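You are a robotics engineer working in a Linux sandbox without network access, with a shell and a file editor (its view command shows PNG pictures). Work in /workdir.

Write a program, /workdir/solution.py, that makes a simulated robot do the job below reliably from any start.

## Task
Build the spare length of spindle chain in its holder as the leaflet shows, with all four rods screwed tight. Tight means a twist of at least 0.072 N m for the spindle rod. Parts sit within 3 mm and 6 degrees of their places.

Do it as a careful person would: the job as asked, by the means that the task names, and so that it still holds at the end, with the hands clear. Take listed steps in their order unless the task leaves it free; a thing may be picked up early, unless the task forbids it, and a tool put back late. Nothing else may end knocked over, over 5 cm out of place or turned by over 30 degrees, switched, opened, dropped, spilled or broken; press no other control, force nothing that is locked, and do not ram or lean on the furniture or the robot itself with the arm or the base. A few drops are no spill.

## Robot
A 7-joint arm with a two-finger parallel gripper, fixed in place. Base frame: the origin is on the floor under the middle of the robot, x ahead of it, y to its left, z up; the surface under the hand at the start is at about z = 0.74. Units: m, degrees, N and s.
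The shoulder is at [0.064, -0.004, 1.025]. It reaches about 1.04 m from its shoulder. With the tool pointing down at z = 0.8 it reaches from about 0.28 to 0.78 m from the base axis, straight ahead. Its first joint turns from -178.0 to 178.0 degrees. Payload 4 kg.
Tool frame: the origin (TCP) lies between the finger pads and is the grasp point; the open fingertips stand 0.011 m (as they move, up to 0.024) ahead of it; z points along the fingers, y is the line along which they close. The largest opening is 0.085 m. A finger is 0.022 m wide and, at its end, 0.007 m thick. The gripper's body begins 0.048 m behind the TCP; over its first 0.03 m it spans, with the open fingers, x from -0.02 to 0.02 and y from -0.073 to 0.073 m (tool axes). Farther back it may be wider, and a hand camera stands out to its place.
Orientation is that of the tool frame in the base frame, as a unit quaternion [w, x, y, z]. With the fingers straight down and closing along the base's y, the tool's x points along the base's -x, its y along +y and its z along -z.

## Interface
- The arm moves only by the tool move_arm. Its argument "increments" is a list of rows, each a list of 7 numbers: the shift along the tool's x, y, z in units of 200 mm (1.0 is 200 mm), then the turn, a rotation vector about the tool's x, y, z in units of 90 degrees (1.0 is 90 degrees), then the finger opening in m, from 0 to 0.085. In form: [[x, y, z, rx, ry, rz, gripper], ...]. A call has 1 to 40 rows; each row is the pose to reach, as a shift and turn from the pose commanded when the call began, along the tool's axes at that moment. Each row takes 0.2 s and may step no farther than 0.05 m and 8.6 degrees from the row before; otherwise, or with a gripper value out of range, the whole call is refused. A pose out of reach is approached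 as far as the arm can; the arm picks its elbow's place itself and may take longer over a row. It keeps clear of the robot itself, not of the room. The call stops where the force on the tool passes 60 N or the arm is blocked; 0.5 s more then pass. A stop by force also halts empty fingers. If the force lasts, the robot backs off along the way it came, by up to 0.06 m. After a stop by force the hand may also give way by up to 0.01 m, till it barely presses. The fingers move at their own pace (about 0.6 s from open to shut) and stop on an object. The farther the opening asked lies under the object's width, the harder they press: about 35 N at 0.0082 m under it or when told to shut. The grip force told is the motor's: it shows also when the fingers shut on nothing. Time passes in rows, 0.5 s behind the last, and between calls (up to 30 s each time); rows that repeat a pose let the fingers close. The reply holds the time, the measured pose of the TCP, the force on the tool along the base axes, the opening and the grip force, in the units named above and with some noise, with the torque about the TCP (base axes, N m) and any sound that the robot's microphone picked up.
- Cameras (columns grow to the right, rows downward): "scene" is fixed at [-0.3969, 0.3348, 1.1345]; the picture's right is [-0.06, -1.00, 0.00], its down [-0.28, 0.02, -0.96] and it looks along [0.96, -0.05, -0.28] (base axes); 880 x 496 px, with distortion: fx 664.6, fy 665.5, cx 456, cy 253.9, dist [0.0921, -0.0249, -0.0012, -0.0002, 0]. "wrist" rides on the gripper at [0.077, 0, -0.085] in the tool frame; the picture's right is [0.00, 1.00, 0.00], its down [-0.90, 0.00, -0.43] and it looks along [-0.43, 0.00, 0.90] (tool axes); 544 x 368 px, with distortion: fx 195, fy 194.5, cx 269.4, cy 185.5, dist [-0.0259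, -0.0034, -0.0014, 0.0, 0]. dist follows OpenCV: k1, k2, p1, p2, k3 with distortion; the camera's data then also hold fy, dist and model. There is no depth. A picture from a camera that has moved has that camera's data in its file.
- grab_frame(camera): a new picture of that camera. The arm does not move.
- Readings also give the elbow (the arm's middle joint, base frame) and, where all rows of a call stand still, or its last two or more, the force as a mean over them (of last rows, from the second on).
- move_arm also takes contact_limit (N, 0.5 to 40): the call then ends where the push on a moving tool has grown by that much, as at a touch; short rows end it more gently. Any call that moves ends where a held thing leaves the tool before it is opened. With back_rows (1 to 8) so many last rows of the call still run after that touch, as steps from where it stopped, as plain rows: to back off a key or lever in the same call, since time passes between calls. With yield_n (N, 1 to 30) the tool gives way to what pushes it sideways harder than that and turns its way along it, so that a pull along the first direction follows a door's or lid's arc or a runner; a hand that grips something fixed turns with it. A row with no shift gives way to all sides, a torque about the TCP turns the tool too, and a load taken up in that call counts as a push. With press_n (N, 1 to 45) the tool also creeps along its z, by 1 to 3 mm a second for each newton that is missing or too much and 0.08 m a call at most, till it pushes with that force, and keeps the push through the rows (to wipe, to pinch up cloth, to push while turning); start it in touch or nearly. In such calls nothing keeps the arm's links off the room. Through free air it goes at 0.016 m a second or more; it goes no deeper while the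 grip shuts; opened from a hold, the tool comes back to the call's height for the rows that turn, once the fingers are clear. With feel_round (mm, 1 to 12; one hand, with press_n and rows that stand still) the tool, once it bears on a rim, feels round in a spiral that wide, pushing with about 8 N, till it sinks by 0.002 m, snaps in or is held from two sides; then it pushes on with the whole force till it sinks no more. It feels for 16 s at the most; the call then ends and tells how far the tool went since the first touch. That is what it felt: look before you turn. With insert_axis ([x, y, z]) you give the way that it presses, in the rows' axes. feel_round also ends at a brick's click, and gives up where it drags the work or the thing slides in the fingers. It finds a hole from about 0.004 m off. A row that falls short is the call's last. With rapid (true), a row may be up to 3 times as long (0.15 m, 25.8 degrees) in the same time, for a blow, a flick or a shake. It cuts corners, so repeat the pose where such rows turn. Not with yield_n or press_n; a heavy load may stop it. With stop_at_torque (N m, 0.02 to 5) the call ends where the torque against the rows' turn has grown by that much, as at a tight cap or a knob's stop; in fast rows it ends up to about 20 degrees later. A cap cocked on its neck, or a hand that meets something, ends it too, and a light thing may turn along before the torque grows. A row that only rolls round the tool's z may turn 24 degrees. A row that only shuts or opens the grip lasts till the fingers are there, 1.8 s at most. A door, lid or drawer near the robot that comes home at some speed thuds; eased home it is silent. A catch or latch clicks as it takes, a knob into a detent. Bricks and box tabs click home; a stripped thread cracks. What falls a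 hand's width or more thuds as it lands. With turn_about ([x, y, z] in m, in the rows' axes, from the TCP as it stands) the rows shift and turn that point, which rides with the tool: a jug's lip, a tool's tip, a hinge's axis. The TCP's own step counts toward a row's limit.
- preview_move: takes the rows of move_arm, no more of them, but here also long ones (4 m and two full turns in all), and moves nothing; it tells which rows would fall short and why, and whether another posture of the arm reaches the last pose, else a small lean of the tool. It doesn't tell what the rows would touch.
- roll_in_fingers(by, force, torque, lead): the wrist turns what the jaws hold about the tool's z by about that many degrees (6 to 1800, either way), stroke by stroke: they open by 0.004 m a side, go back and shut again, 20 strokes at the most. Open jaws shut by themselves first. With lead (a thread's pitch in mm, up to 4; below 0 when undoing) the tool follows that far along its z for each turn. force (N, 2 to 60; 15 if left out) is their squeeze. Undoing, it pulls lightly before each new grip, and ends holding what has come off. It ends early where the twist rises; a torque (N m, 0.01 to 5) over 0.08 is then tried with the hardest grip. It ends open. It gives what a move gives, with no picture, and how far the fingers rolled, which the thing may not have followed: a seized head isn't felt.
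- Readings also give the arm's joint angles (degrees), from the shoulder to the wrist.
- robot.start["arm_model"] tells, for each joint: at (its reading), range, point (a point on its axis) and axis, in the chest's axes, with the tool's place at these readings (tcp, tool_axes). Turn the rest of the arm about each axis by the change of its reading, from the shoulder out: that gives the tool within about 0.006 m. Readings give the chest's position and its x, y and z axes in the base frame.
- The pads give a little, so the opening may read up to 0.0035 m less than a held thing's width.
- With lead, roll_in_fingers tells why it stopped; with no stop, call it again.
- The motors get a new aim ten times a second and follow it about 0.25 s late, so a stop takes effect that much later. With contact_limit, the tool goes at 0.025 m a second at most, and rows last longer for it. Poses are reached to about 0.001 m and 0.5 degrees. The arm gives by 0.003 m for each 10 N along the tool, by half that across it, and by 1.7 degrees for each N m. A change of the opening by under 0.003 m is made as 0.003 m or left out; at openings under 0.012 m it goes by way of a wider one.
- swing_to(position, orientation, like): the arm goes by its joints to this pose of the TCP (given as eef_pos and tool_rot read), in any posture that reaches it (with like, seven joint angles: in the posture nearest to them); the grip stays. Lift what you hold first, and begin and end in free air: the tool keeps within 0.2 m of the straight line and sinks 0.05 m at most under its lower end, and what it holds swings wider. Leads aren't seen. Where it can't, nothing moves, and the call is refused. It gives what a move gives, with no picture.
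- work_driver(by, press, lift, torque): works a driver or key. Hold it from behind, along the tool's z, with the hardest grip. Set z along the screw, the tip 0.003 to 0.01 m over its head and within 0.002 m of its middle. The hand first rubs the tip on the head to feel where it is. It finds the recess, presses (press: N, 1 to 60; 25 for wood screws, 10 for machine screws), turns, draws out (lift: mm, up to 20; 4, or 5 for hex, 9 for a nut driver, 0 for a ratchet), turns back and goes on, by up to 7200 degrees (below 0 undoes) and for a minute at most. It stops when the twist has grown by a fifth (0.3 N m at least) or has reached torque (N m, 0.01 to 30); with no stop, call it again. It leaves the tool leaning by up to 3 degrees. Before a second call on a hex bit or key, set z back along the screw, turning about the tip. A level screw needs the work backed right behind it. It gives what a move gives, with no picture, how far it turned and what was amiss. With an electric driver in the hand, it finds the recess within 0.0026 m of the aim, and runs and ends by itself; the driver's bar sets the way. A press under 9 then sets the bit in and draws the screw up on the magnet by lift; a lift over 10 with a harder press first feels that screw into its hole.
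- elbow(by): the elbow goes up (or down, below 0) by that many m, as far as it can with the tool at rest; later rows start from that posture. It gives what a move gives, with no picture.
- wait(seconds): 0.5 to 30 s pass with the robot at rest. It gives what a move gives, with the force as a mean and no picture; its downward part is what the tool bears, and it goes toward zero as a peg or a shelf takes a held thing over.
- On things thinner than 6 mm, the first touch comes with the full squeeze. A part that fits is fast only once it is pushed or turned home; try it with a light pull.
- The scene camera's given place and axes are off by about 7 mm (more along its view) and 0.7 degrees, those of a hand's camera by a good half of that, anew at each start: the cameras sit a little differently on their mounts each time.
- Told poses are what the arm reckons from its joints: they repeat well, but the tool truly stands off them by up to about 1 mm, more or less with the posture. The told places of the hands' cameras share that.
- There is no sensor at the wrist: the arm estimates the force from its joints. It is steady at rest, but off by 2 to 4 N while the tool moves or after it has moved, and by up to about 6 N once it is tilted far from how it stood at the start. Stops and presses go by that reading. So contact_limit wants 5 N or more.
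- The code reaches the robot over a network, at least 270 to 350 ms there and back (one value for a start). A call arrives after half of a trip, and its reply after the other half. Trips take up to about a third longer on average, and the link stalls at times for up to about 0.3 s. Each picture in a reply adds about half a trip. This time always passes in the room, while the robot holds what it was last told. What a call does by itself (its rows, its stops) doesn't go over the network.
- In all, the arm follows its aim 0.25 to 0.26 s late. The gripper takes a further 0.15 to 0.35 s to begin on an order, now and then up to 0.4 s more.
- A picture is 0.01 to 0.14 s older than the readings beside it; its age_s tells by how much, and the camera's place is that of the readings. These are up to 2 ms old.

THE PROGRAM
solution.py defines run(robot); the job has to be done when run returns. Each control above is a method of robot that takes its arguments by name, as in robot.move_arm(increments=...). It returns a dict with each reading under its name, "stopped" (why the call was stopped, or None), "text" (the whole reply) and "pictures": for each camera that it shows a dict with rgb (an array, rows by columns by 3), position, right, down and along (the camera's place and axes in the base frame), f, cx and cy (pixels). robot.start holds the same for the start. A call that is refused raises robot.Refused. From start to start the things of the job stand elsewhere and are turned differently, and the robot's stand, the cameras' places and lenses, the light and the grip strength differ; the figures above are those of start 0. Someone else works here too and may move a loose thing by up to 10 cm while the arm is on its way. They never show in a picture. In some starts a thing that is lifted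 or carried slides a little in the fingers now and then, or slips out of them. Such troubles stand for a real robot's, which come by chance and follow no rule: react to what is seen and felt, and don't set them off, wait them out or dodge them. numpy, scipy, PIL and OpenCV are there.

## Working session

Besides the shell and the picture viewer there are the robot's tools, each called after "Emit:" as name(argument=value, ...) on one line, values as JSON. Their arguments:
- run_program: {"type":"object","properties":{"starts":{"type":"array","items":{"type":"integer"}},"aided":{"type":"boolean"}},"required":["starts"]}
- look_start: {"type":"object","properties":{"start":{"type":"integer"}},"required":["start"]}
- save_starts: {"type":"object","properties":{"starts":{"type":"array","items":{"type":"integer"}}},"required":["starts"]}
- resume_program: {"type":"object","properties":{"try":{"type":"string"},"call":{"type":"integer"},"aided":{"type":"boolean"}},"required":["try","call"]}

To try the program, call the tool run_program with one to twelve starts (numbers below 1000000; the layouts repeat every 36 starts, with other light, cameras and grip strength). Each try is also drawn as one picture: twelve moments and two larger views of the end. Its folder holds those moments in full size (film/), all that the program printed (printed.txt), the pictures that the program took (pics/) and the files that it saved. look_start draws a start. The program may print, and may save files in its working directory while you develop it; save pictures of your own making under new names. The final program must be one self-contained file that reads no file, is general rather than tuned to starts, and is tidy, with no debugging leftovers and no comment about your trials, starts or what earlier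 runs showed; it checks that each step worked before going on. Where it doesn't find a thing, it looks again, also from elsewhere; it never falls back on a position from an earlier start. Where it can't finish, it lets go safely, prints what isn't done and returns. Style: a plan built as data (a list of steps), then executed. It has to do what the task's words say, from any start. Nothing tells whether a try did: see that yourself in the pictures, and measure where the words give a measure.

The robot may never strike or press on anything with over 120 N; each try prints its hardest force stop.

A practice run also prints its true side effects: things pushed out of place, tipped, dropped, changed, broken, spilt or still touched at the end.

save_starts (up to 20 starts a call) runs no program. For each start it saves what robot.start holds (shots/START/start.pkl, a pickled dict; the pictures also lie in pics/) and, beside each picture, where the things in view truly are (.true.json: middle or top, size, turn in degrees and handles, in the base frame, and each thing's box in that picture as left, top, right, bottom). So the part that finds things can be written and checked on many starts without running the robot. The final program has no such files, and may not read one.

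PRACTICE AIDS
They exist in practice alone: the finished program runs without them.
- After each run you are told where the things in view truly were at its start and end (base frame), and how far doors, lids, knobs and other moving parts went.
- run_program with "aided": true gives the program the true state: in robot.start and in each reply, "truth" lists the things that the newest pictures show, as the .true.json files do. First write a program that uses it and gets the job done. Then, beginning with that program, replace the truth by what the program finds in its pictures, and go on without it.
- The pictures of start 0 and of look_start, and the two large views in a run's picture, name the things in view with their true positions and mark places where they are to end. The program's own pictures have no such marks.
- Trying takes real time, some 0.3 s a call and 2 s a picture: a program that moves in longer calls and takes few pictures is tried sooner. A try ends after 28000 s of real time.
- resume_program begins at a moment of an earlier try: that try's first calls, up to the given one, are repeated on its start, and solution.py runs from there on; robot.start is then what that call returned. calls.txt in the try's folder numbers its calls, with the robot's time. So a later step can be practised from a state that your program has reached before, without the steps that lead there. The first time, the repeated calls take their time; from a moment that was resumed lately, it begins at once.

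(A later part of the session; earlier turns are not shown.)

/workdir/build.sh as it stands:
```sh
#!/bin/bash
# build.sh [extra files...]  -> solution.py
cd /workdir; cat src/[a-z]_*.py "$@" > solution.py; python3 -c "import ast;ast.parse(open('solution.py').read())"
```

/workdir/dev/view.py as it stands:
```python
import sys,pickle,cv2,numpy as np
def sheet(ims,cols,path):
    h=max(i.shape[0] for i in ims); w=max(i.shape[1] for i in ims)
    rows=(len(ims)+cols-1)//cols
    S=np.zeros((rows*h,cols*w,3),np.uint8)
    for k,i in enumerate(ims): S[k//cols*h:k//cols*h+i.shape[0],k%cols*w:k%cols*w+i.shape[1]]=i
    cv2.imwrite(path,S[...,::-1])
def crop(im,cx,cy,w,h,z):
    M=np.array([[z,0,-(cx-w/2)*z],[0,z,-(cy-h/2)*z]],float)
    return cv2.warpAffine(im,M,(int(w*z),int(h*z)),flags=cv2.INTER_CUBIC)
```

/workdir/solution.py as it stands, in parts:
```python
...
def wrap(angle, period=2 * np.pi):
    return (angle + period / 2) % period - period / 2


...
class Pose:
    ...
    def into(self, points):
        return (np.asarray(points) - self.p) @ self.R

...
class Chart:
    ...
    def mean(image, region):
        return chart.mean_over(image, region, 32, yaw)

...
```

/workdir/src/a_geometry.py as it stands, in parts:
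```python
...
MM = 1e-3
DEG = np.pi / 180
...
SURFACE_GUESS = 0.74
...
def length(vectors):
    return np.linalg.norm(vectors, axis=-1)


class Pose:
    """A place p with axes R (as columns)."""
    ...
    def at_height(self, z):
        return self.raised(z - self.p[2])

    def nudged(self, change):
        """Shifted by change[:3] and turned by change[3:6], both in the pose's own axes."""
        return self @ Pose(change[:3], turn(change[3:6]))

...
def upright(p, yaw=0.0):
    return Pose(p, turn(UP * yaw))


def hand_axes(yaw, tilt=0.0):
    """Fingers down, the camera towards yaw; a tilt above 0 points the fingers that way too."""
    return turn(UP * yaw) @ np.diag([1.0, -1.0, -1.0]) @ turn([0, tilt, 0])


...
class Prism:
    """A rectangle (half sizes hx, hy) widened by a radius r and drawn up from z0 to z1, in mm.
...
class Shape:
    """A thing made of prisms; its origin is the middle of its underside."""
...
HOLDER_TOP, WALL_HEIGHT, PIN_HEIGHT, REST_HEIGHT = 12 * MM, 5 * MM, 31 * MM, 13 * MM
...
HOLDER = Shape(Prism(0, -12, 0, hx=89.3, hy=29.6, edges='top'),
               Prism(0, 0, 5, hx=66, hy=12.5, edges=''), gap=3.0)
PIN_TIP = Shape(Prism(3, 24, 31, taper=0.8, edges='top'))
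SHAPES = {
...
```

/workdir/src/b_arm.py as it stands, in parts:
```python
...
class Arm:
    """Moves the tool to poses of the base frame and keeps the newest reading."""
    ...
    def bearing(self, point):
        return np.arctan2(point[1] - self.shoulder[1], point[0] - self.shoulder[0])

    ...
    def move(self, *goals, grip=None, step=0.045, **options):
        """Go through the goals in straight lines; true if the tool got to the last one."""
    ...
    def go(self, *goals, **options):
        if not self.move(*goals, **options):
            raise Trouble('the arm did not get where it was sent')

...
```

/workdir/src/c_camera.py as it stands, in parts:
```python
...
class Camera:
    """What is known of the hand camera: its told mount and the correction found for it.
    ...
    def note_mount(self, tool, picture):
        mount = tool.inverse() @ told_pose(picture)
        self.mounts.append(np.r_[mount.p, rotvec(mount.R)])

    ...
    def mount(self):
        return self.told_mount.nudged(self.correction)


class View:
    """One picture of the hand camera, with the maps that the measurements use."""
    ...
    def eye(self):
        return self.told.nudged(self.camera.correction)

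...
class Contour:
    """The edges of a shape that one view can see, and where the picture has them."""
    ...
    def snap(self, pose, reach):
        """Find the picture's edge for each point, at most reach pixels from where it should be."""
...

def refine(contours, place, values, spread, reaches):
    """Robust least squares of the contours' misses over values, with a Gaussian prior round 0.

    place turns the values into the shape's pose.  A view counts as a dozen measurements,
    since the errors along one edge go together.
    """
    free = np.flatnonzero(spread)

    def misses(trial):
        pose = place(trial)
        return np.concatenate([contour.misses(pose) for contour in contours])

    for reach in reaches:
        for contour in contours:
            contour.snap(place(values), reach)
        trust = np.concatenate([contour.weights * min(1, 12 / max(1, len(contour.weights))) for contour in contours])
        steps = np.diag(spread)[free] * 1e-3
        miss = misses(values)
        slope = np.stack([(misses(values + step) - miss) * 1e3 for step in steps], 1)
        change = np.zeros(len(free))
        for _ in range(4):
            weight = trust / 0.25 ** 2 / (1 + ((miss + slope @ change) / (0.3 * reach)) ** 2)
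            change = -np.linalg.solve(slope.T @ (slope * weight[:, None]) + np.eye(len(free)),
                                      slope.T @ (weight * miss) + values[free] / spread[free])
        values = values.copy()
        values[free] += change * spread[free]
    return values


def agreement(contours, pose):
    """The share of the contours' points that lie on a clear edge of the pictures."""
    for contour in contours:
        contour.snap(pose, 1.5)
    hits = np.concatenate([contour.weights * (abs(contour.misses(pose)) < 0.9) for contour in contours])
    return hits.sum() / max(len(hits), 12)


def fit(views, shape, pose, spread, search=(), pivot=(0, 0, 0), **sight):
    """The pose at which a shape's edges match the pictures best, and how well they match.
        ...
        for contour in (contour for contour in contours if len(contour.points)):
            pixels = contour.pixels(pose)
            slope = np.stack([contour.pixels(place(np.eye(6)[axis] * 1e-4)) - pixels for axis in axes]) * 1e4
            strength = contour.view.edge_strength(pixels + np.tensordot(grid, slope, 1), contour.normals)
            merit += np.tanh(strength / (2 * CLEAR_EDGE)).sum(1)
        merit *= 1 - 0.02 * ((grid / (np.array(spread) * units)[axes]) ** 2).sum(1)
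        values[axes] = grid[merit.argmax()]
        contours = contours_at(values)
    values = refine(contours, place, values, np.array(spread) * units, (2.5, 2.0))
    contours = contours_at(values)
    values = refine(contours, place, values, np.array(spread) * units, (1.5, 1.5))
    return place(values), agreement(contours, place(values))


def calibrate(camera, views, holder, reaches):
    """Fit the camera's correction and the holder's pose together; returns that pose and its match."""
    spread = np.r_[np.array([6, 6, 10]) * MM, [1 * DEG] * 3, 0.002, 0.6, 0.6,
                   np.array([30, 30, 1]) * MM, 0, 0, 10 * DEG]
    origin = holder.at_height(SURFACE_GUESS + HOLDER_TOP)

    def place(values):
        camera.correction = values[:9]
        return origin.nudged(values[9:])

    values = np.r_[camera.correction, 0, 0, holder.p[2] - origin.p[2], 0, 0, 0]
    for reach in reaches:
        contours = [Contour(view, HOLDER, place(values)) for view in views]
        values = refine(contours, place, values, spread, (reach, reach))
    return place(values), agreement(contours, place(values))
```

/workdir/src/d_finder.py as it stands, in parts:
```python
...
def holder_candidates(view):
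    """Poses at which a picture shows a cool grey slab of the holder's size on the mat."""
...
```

```bash
cd /workdir && cat tools_layout.py; cat runs/010_start0/calls.txt | tail -5; ls runs/010_start0 runs/010_start0/pics | head -30
```

```text
import json,pickle,numpy as np,cv2
PARTS=('inner link','pin link','steel bush','outer plate','spindle collar','spindle rod')
img=np.full((900,1100,3),255,np.uint8)
col={'inner link':(0,0,255),'pin link':(0,160,0),'steel bush':(255,0,0),'outer plate':(0,0,0),'spindle collar':(200,0,200),'spindle rod':(0,150,255)}
seen={}
for i in range(36):
    th={}
    for c in ('scene','wrist'):
        for t in json.load(open(f'shots/{i}/pics/000_{c}.true.json'))['things']:
            if 'centre' in t: th[(t['name'],tuple(t['centre']))]=t
            else: print('   ',t)
    oth=[t for t in th.values() if t['name'] not in PARTS]
    th=[t for t in th.values() if t['name'] in PARTS]
    s=pickle.load(open(f'shots/{i}/start.pkl','rb'))
    rods=[t for t in th if t['name']=='spindle rod']
    rc=np.mean([t['centre'] for t in rods],0)
    a=np.radians(rods[0]['yaw']); u=np.array([np.cos(a),np.sin(a)]); v=np.array([u[1],-u[0]])
    loc=lambda p:np.array([(np.array(p[:2])-rc[:2])@u,(np.array(p[:2])-rc[:2])@v])
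    print(i,len(th),'rack',rc[:2].round(3),rods[0]['yaw'],'rmin %.2f rmax %.2f'%(min(np.hypot(*t['centre'][:2]) for t in th),max(np.hypot(*t['centre'][:2]) for t in th)),'eef',loc(s['eef_pos']).round(2),'base',loc([0,0]).round(2),min(t['foot_top_z'][0] for t in th),max(t['tilt'] for t in th),[ (loc(t['centre']).round(3).tolist(),round((t['yaw']-rods[0]['yaw']+90)%180-90)) for t in th if t['name']=='outer plate'])
    for t in oth:
        if t['name'] not in seen: print('     ',t,loc(t['centre'])); seen[t['name']]=1
    for t in th:
        p=loc(t['centre']); q=(int(800-p[0]*1200),int(300-p[1]*1200))
        cv2.circle(img,q,5,col[t['name']],-1); cv2.putText(img,str(i),(q[0]+5,q[1]),0,.35,col[t['name']])
for x in np.arange(-.2,.7,.1): cv2.putText(img,'%.1f'%x,(int(800-x*1200),890),0,.5,(0,0,0))
for y in np.arange(-.4,.3,.1): cv2.putText(img,'%.1f'%y,(0,int(300-y*1200)),0,.5,(0,0,0))
cv2.imwrite('pics/layout.png',img)
12 18.2 s grab_frame
13 18.8 s grab_frame
14 21.8 s move_arm
15 22.2 s grab_frame
16 22.8 s grab_frame
runs/010_start0:
calls.txt
film
film.png
pics
printed.txt
shots.pkl
solution.py

runs/010_start0/pics:
000_scene.json
000_scene.png
000_wrist.json
000_wrist.png
004_scene.json
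004_scene.png
005_wrist.json
005_wrist.png
007_scene.json
007_scene.png
008_wrist.json
008_wrist.png
010_scene.json
010_scene.png
011_wrist.json
011_wrist.png
013_scene.json
013_scene.png
014_wrist.json
014_wrist.png
```

```bash
cd /workdir && python3 - <<'E'
import re
p='src/c_camera.py'; s=open(p).read()
old=s[s.index('def refine('):s.index('def agreement(')]
new='''def refine(contours, place, values, spread, scale):
    """One robust least-squares step on the contours' misses, with a Gaussian prior round 0.

    place turns the values into the shape's pose; misses far over scale (pixels) count little.
    A view counts as a dozen measurements, since the errors along one edge go together.
    """
    def misses(trial):
        pose = place(trial)
        return np.concatenate([contour.misses(pose) for contour in contours])

    free = np.flatnonzero(spread)
    trust = np.concatenate([contour.weights * min(1, 12 / max(1, len(contour.weights))) for contour in contours])
    miss = misses(values)
    slope = np.stack([(misses(values + step) - miss) * 1e3 for step in np.diag(spread)[free] * 1e-3], 1)
    change = np.zeros(len(free))
    for _ in range(4):
        weight = trust / 0.25 ** 2 / (1 + ((miss + slope @ change) / scale) ** 2)
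        change = -np.linalg.solve(slope.T @ (slope * weight[:, None]) + np.eye(len(free)),
                                  slope.T @ (weight * miss) + values[free] / spread[free])
    values = values.copy()
    values[free] += change * spread[free]
    return values


def converge(contours, place, values, spread, reaches):
    for reach in reaches:
        for contour in contours:
            contour.snap(place(values), reach)
        values = refine(contours, place, values, spread, 0.3 * reach)
    return values


'''
s=s.replace(old,new)
s=s.replace("values = refine(contours, place, values, np.array(spread) * units, (2.5, 2.0))","values = converge(contours, place, values, np.array(spread) * units, (2.5, 2.0))")
s=s.replace("values = refine(contours, place, values, np.array(spread) * units, (1.5, 1.5))","values = converge(contours, place, values, np.array(spread) * units, (1.5, 1.5))")
old=s[s.index('def calibrate('):]
new='''def sight_holder(view, guess):
    """Where one picture puts the holder, from a guess that may be some centimetres off."""
    return fit([view], HOLDER_BLOCK, guess, (20, 20, 10, 0, 0, 6),
               search=((0, 27, 1.5), (1, 27, 1.5), (2, 16, 8), (5, 7.5, 1.5)))


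def calibrate(camera, near_views, far_views, holder):
    """Fit the camera's correction and the holder's pose together; returns that pose and its match."""
    spread = np.r_[np.array([6, 6, 10]) * MM, [1 * DEG] * 3, 0.002, 0.6, 0.6,
                   np.array([30, 30, 1]) * MM, 0, 0, 10 * DEG]
    origin = holder.at_height(SURFACE_GUESS + HOLDER_TOP)

    def place(values):
        camera.correction = values[:9]
        return origin.nudged(values[9:])

    values, contours = np.zeros(15), []
    for view in near_views:
        sighted, _ = sight_holder(view, place(values))
        contours.append(Contour(view, HOLDER, sighted))
        contours[-1].snap(sighted, 1.5)
    for scale in (20, 6, 2, 1):
        values = refine(contours, place, values, spread, scale)
    for views, reaches in ((near_views, (3, 2)), (near_views + far_views, (3, 2)), (near_views + far_views, (1.5, 1.5))):
        contours = [Contour(view, HOLDER, place(values)) for view in views]
        values = converge(contours, place, values, spread, reaches)
    return place(values), agreement(contours, place(values))


'''
s=s.replace(old,new)
open(p,'w').write(s)
p='src/a_geometry.py'; s=open(p).read()
s=s.replace("PIN_TIP = ","HOLDER_BLOCK = Shape(Prism(0, -12, 0, hx=89.3, hy=29.6, edges='all'), gap=5.0)\nPIN_TIP = ")
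open(p,'w').write(s)
E
mkdir -p exp && cat > exp/collect.py <<'E'
import pickle
def run(robot):
    arm, camera, shots = Arm(robot), Camera(), []
    def look(tag):
        r = robot.grab_frame(camera='wrist'); pic = r['pictures']['wrist']
        shots.append(dict(tag=tag, pic=pic, truth=r.get('truth'), read={k: v for k, v in arm.reading.items() if k not in ('pictures', 'truth')}))
        camera.note_mount(arm.pose, pic)
        return View(pic, camera, arm.opening)
    pic = robot.start['pictures']['wrist']; camera.note_mount(arm.pose, pic)
    holder = holder_candidates(View(pic, camera, arm.opening))[0]
    def viewpoint(spot, z, yaw, tilts):
        spot = np.array(spot)
        for pull in np.arange(0, 0.4, 0.02):
            for tilt in tilts:
                R = hand_axes(yaw, tilt * DEG)
                way = (arm.shoulder - spot) * [1, 1, 0]; way /= length(way)
                pose = Pose(spot + way * pull * (1 if length((arm.shoulder - spot)[:2]) > 0.4 else -1) - R @ camera.mount.p, R).at_height(z)
                if arm.reaches(pose): return pose
    out = arm.bearing(holder.p)
    arm.go(viewpoint(holder.p, 0.95, out, (15, 25)))
    view = look('high')
    c = min(holder_candidates(view), key=lambda c: length(c.p - holder.p))
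    holder, match = sight_holder(view, c)
    print('holder', holder.p, holder.yaw / DEG, match)
    if holder.R[:, 1] @ (holder.p - arm.shoulder) < 0: holder = holder @ upright((0, 0, 0), np.pi)
    for across, alongs in ((0.11, (-0.3, -0.1, 0.1, 0.3)), (-0.11, (0.3, 0.1, -0.1, -0.3))):
        for along in alongs:
            spot = holder.out([along, across, 0])
            pose = viewpoint(spot, 0.93, arm.bearing(spot), (20, 30, 10, 0))
            print(along, across, pose.p.round(3), round(pose.lean / DEG), arm.move(pose), arm.reading['text'][:0], arm.reading['joint angles'], arm.reading['time_s'])
            look('survey')
    arm.go(Pose(holder.p, hand_axes(out)).at_height(0.93))
    for yaw, tilt in ((90, 0), (45, 25), (0, 0), (-45, -12), (-90, 10)):
        pose = Pose(holder.p, hand_axes(out + yaw * DEG, tilt * DEG)).at_height(0.85)
        print(yaw, tilt, arm.reaches(pose), arm.move(pose), arm.reading['joint angles'], arm.reading['time_s'])
        look('close')
    pickle.dump(dict(shots=shots, start=robot.start), open('shots.pkl', 'wb'))
E
./build.sh exp/collect.py
```

```text
(no output)
```

Emit:
run_program(starts=[1], aided=true)

```text
start 1: the program ran to its end; ended at 49 s after 29 calls; force stops 0; side effects: none; picture: runs/011_start1/film.png
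truly, at the start (base frame, m): inner link middle [0.479, 0.373, 0.748], turned 10.0 degrees; pin link middle [0.538, 0.317, 0.755], turned 77.0 degrees; steel bush middle [0.262, 0.216, 0.748], turned -68.0 degrees; outer plate middle [0.394, 0.437, 0.754], turned -46.0 degrees; pin link middle [0.305, 0.479, 0.755], turned -106.0 degrees; steel bush middle [0.513, 0.114, 0.748], turned -53.0 degrees; outer plate middle [0.416, 0.458, 0.754], turned -45.0 degrees; spindle collar middle [0.648, -0.018, 0.751], turned -118.0 degrees; spindle collar middle [0.337, 0.299, 0.751], turned -5.0 degrees; spindle collar middle [0.607, 0.314, 0.751], turned -77.0 degrees; spindle collar middle [0.63, 0.038, 0.751], turned 98.0 degrees; spindle rod middle [0.621, 0.235, 0.811], turned 135.0 degrees; spindle rod middle [0.655, 0.201, 0.811], turned 135.0 degrees; spindle rod middle [0.689, 0.167, 0.811], turned 135.0 degrees; spindle rod middle [0.723, 0.133, 0.811], turned 135.0 degrees
truly, at the end (base frame, m): inner link middle [0.479, 0.373, 0.748], turned 10.0 degrees; pin link middle [0.538, 0.317, 0.755], turned 77.0 degrees; steel bush middle [0.262, 0.216, 0.748], turned -68.0 degrees; outer plate middle [0.394, 0.437, 0.754], turned -46.0 degrees; pin link middle [0.305, 0.479, 0.755], turned -106.0 degrees; steel bush middle [0.513, 0.114, 0.748], turned -53.0 degrees; outer plate middle [0.416, 0.458, 0.754], turned -45.0 degrees; spindle collar middle [0.648, -0.018, 0.751], turned -118.0 degrees; spindle collar middle [0.337, 0.299, 0.751], turned -5.0 degrees; spindle collar middle [0.607, 0.314, 0.751], turned -77.0 degrees; spindle collar middle [0.63, 0.038, 0.751], turned 98.0 degrees; spindle rod middle [0.621, 0.235, 0.811], turned 135.0 degrees;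 spindle rod middle [0.655, 0.201, 0.811], turned 135.0 degrees; spindle rod middle [0.689, 0.167, 0.811], turned 135.0 degrees; leaflet middle [0.76, 0.397, 0.873], turned -39.0 degrees; sample cover middle [0.803, 0.025, 0.755], turned 45.0 degrees
holder [0.46562459 0.28786756 0.75120296] 134.86991330601666 1.0
-0.3 0.11 [0.314 0.539 0.93 ] 20 True  [66.1, 31.5, 2.6, 89.6, -2.3, 38.9, 2.4] 10.4
-0.1 0.11 [0.444 0.404 0.93 ] 20 True  [50.8, 27.1, 6.3, 97.8, -5.4, 35.1, 4.8] 13.6
0.1 0.11 [0.576 0.274 0.93 ] 20 True  [35.3, 30.4, 11.9, 92.1, -11.1, 38.6, 9.3] 16.1
0.3 0.11 [0.713 0.143 0.93 ] 20 True  [20.4, 40.8, 15.2, 73.0, -14.1, 47.9, 9.5] 18.7
0.3 -0.11 [ 0.556 -0.003  0.93 ] 20 True  [13.5, 20.6, 18.3, 109.2, -13.3, 31.6, 12.4] 21.9
0.1 -0.11 [0.418 0.124 0.93 ] 20 True  [30.0, 6.5, 12.0, 128.6, -3.4, 25.0, 3.6] 24.4
-0.1 -0.11 [0.288 0.249 0.93 ] 20 True  [44.1, 1.6, -2.9, 133.9, -0.3, 24.3, 1.0] 26.8
-0.3 -0.11 [0.165 0.381 0.93 ] 20 True  [63.7, 9.4, -11.9, 124.9, 4.4, 26.2, -4.2] 29.4
90 0 True True [23.3, 39.0, -19.1, 91.9, 15.2, 51.6, 76.8] 37.1
45 25 True True [3.3, 35.5, -27.4, 110.0, -12.2, 23.4, 65.9] 40.0
0 0 True True [42.7, 37.4, 11.8, 92.6, -9.2, 50.9, 7.1] 42.8
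-45 -12 True True [41.4, 43.6, 19.2, 82.6, -21.8, 67.1, -25.8] 45.7
-90 10 True True [66.5, 43.1, 41.6, 92.9, -20.9, 53.9, -76.2] 48.6
```

```bash
cd /workdir && cat > dev/load.py <<'E'
import sys,pickle,json,time,glob; sys.path.insert(0,'/workdir')
from solution import *
from view import *
PARTS=('inner link','pin link','steel bush','outer plate','spindle collar','spindle rod')
def pose_of(read):
    w,x,y,z=read['tool_rot']; return Pose(read['eef_pos'],Rotation.from_quat([x,y,z,w]).as_matrix())
def load(run):
    d=pickle.load(open(f'{run}/shots.pkl','rb')); cam=Camera(); views=[]; truth={}
    for s in d['shots']:
        cam.note_mount(pose_of(s['read']),s['pic']); v=View(s['pic'],cam,s['read']['opening']); v.tag=s['tag']; v.truth=s['truth']; views.append(v)
        for t in (s['truth'] or []):
            if 'centre' in t: truth[(t['name'],tuple(t['centre']))]=t
    return d,cam,views,list(truth.values())
def true_holder(truth):
    rods=[t for t in truth if t['name']=='spindle rod']; rack=upright(np.mean([t['centre'] for t in rods],0),rods[0]['yaw']*DEG)
    return rack, upright(rack.out([.215,.0703,0]),rack.yaw).at_height(.752)
E
cd dev && cat > t_cal.py <<'E'
from load import *
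for run in sys.argv[1:]:
    d,cam,views,truth=load(run)
    rack,th=true_holder(truth)
    t0=time.time()
    h=holder_candidates(views[0])[0]; h,m0=sight_holder(views[0],h)
    h,m=calibrate(cam,[v for v in views if v.tag!='survey'],[v for v in views if v.tag=='survey'],h)
    c=cam.correction
    print(run[5:],'%.2f %.2f'%(m0,m),(th.into(h.p)/MM).round(2),round(wrap(h.yaw-th.yaw,np.pi)/DEG,2),'corr',(c[:3]/MM).round(1),(c[3:6]/DEG).round(2),c[6:].round(3),'%.1fs'%(time.time()-t0))
    pickle.dump((c,h.p,h.R),open(run+'/cal.pkl','wb'))
sheet([v.rgb for v in views][1:13],3,'pics/a.png')
E
python3 t_cal.py runs/011_start1
```

```text
011_start1 1.00 0.98 [0.63 0.26 0.23] 0.0 corr [ 1.8 -1.9 -1.2] [ 0.01  0.25 -0.23] [-0.001 -0.009  0.143] 2.8s
```

View /workdir/pics/a.png

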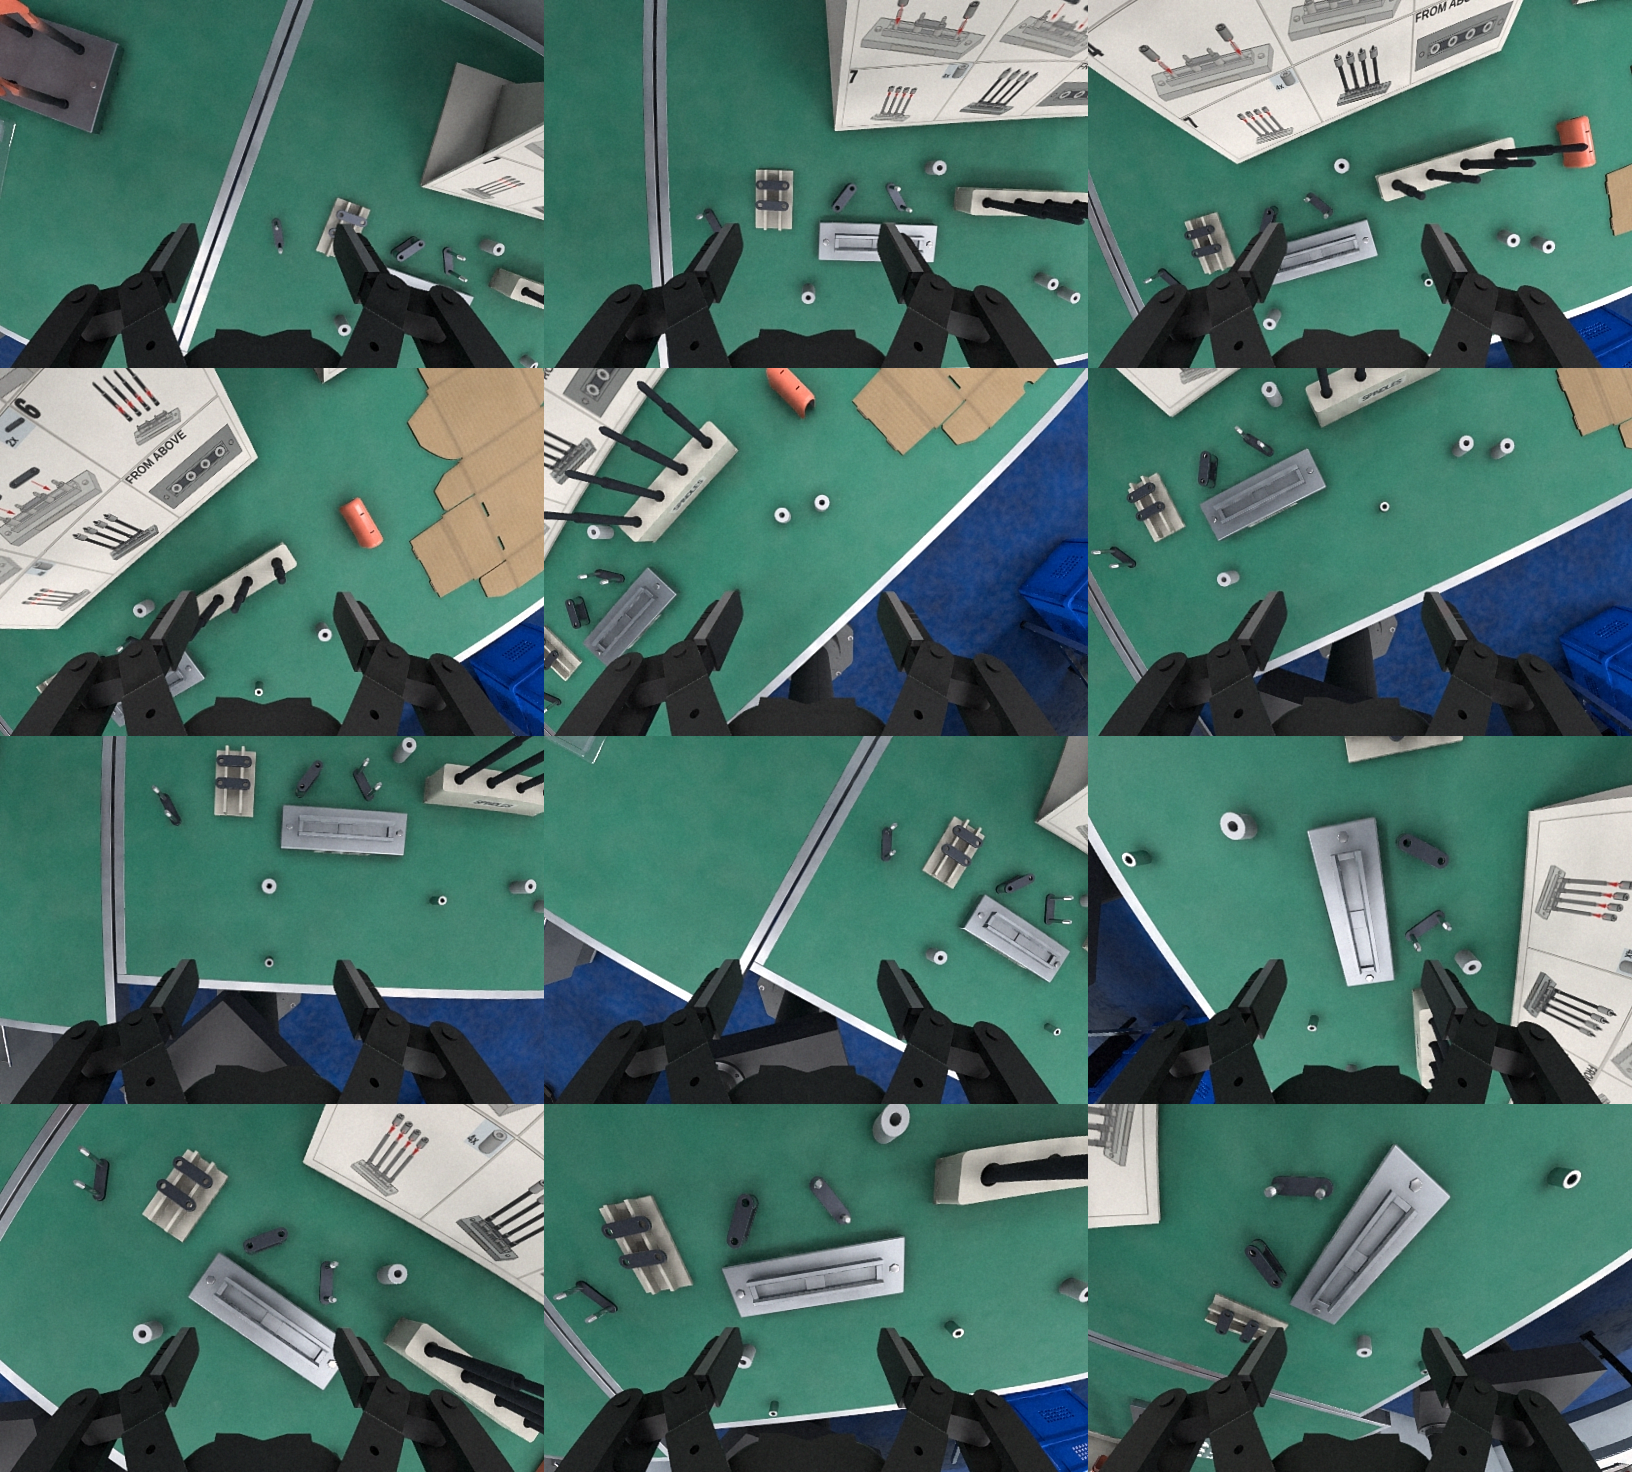

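```bash
cd /workdir && python3 - <<'E'
p='exp/collect.py'; s=open(p).read()
s=s.replace("((0.11, (-0.3","((0.09, (-0.3")
s=s.replace("""            print(along, across, pose.p.round(3), round(pose.lean / DEG), arm.move(pose), arm.reading['text'][:0], arm.reading['joint angles'], arm.reading['time_s'])
""","""            if not arm.move(pose): print('short', along, across, pose.p.round(3), arm.reading['joint angles'])
""")
s=s.replace("""        print(yaw, tilt, arm.reaches(pose), arm.move(pose), arm.reading['joint angles'], arm.reading['time_s'])
""","""        if not (arm.reaches(pose) and arm.move(pose)): print('short', yaw, tilt, arm.reaches(pose), arm.reading['joint angles'])
""")
s=s.replace("print('holder', holder.p, holder.yaw / DEG, match)","")
open(p,'w').write(s)
E
./build.sh exp/collect.py
```

```text
(no output)
```

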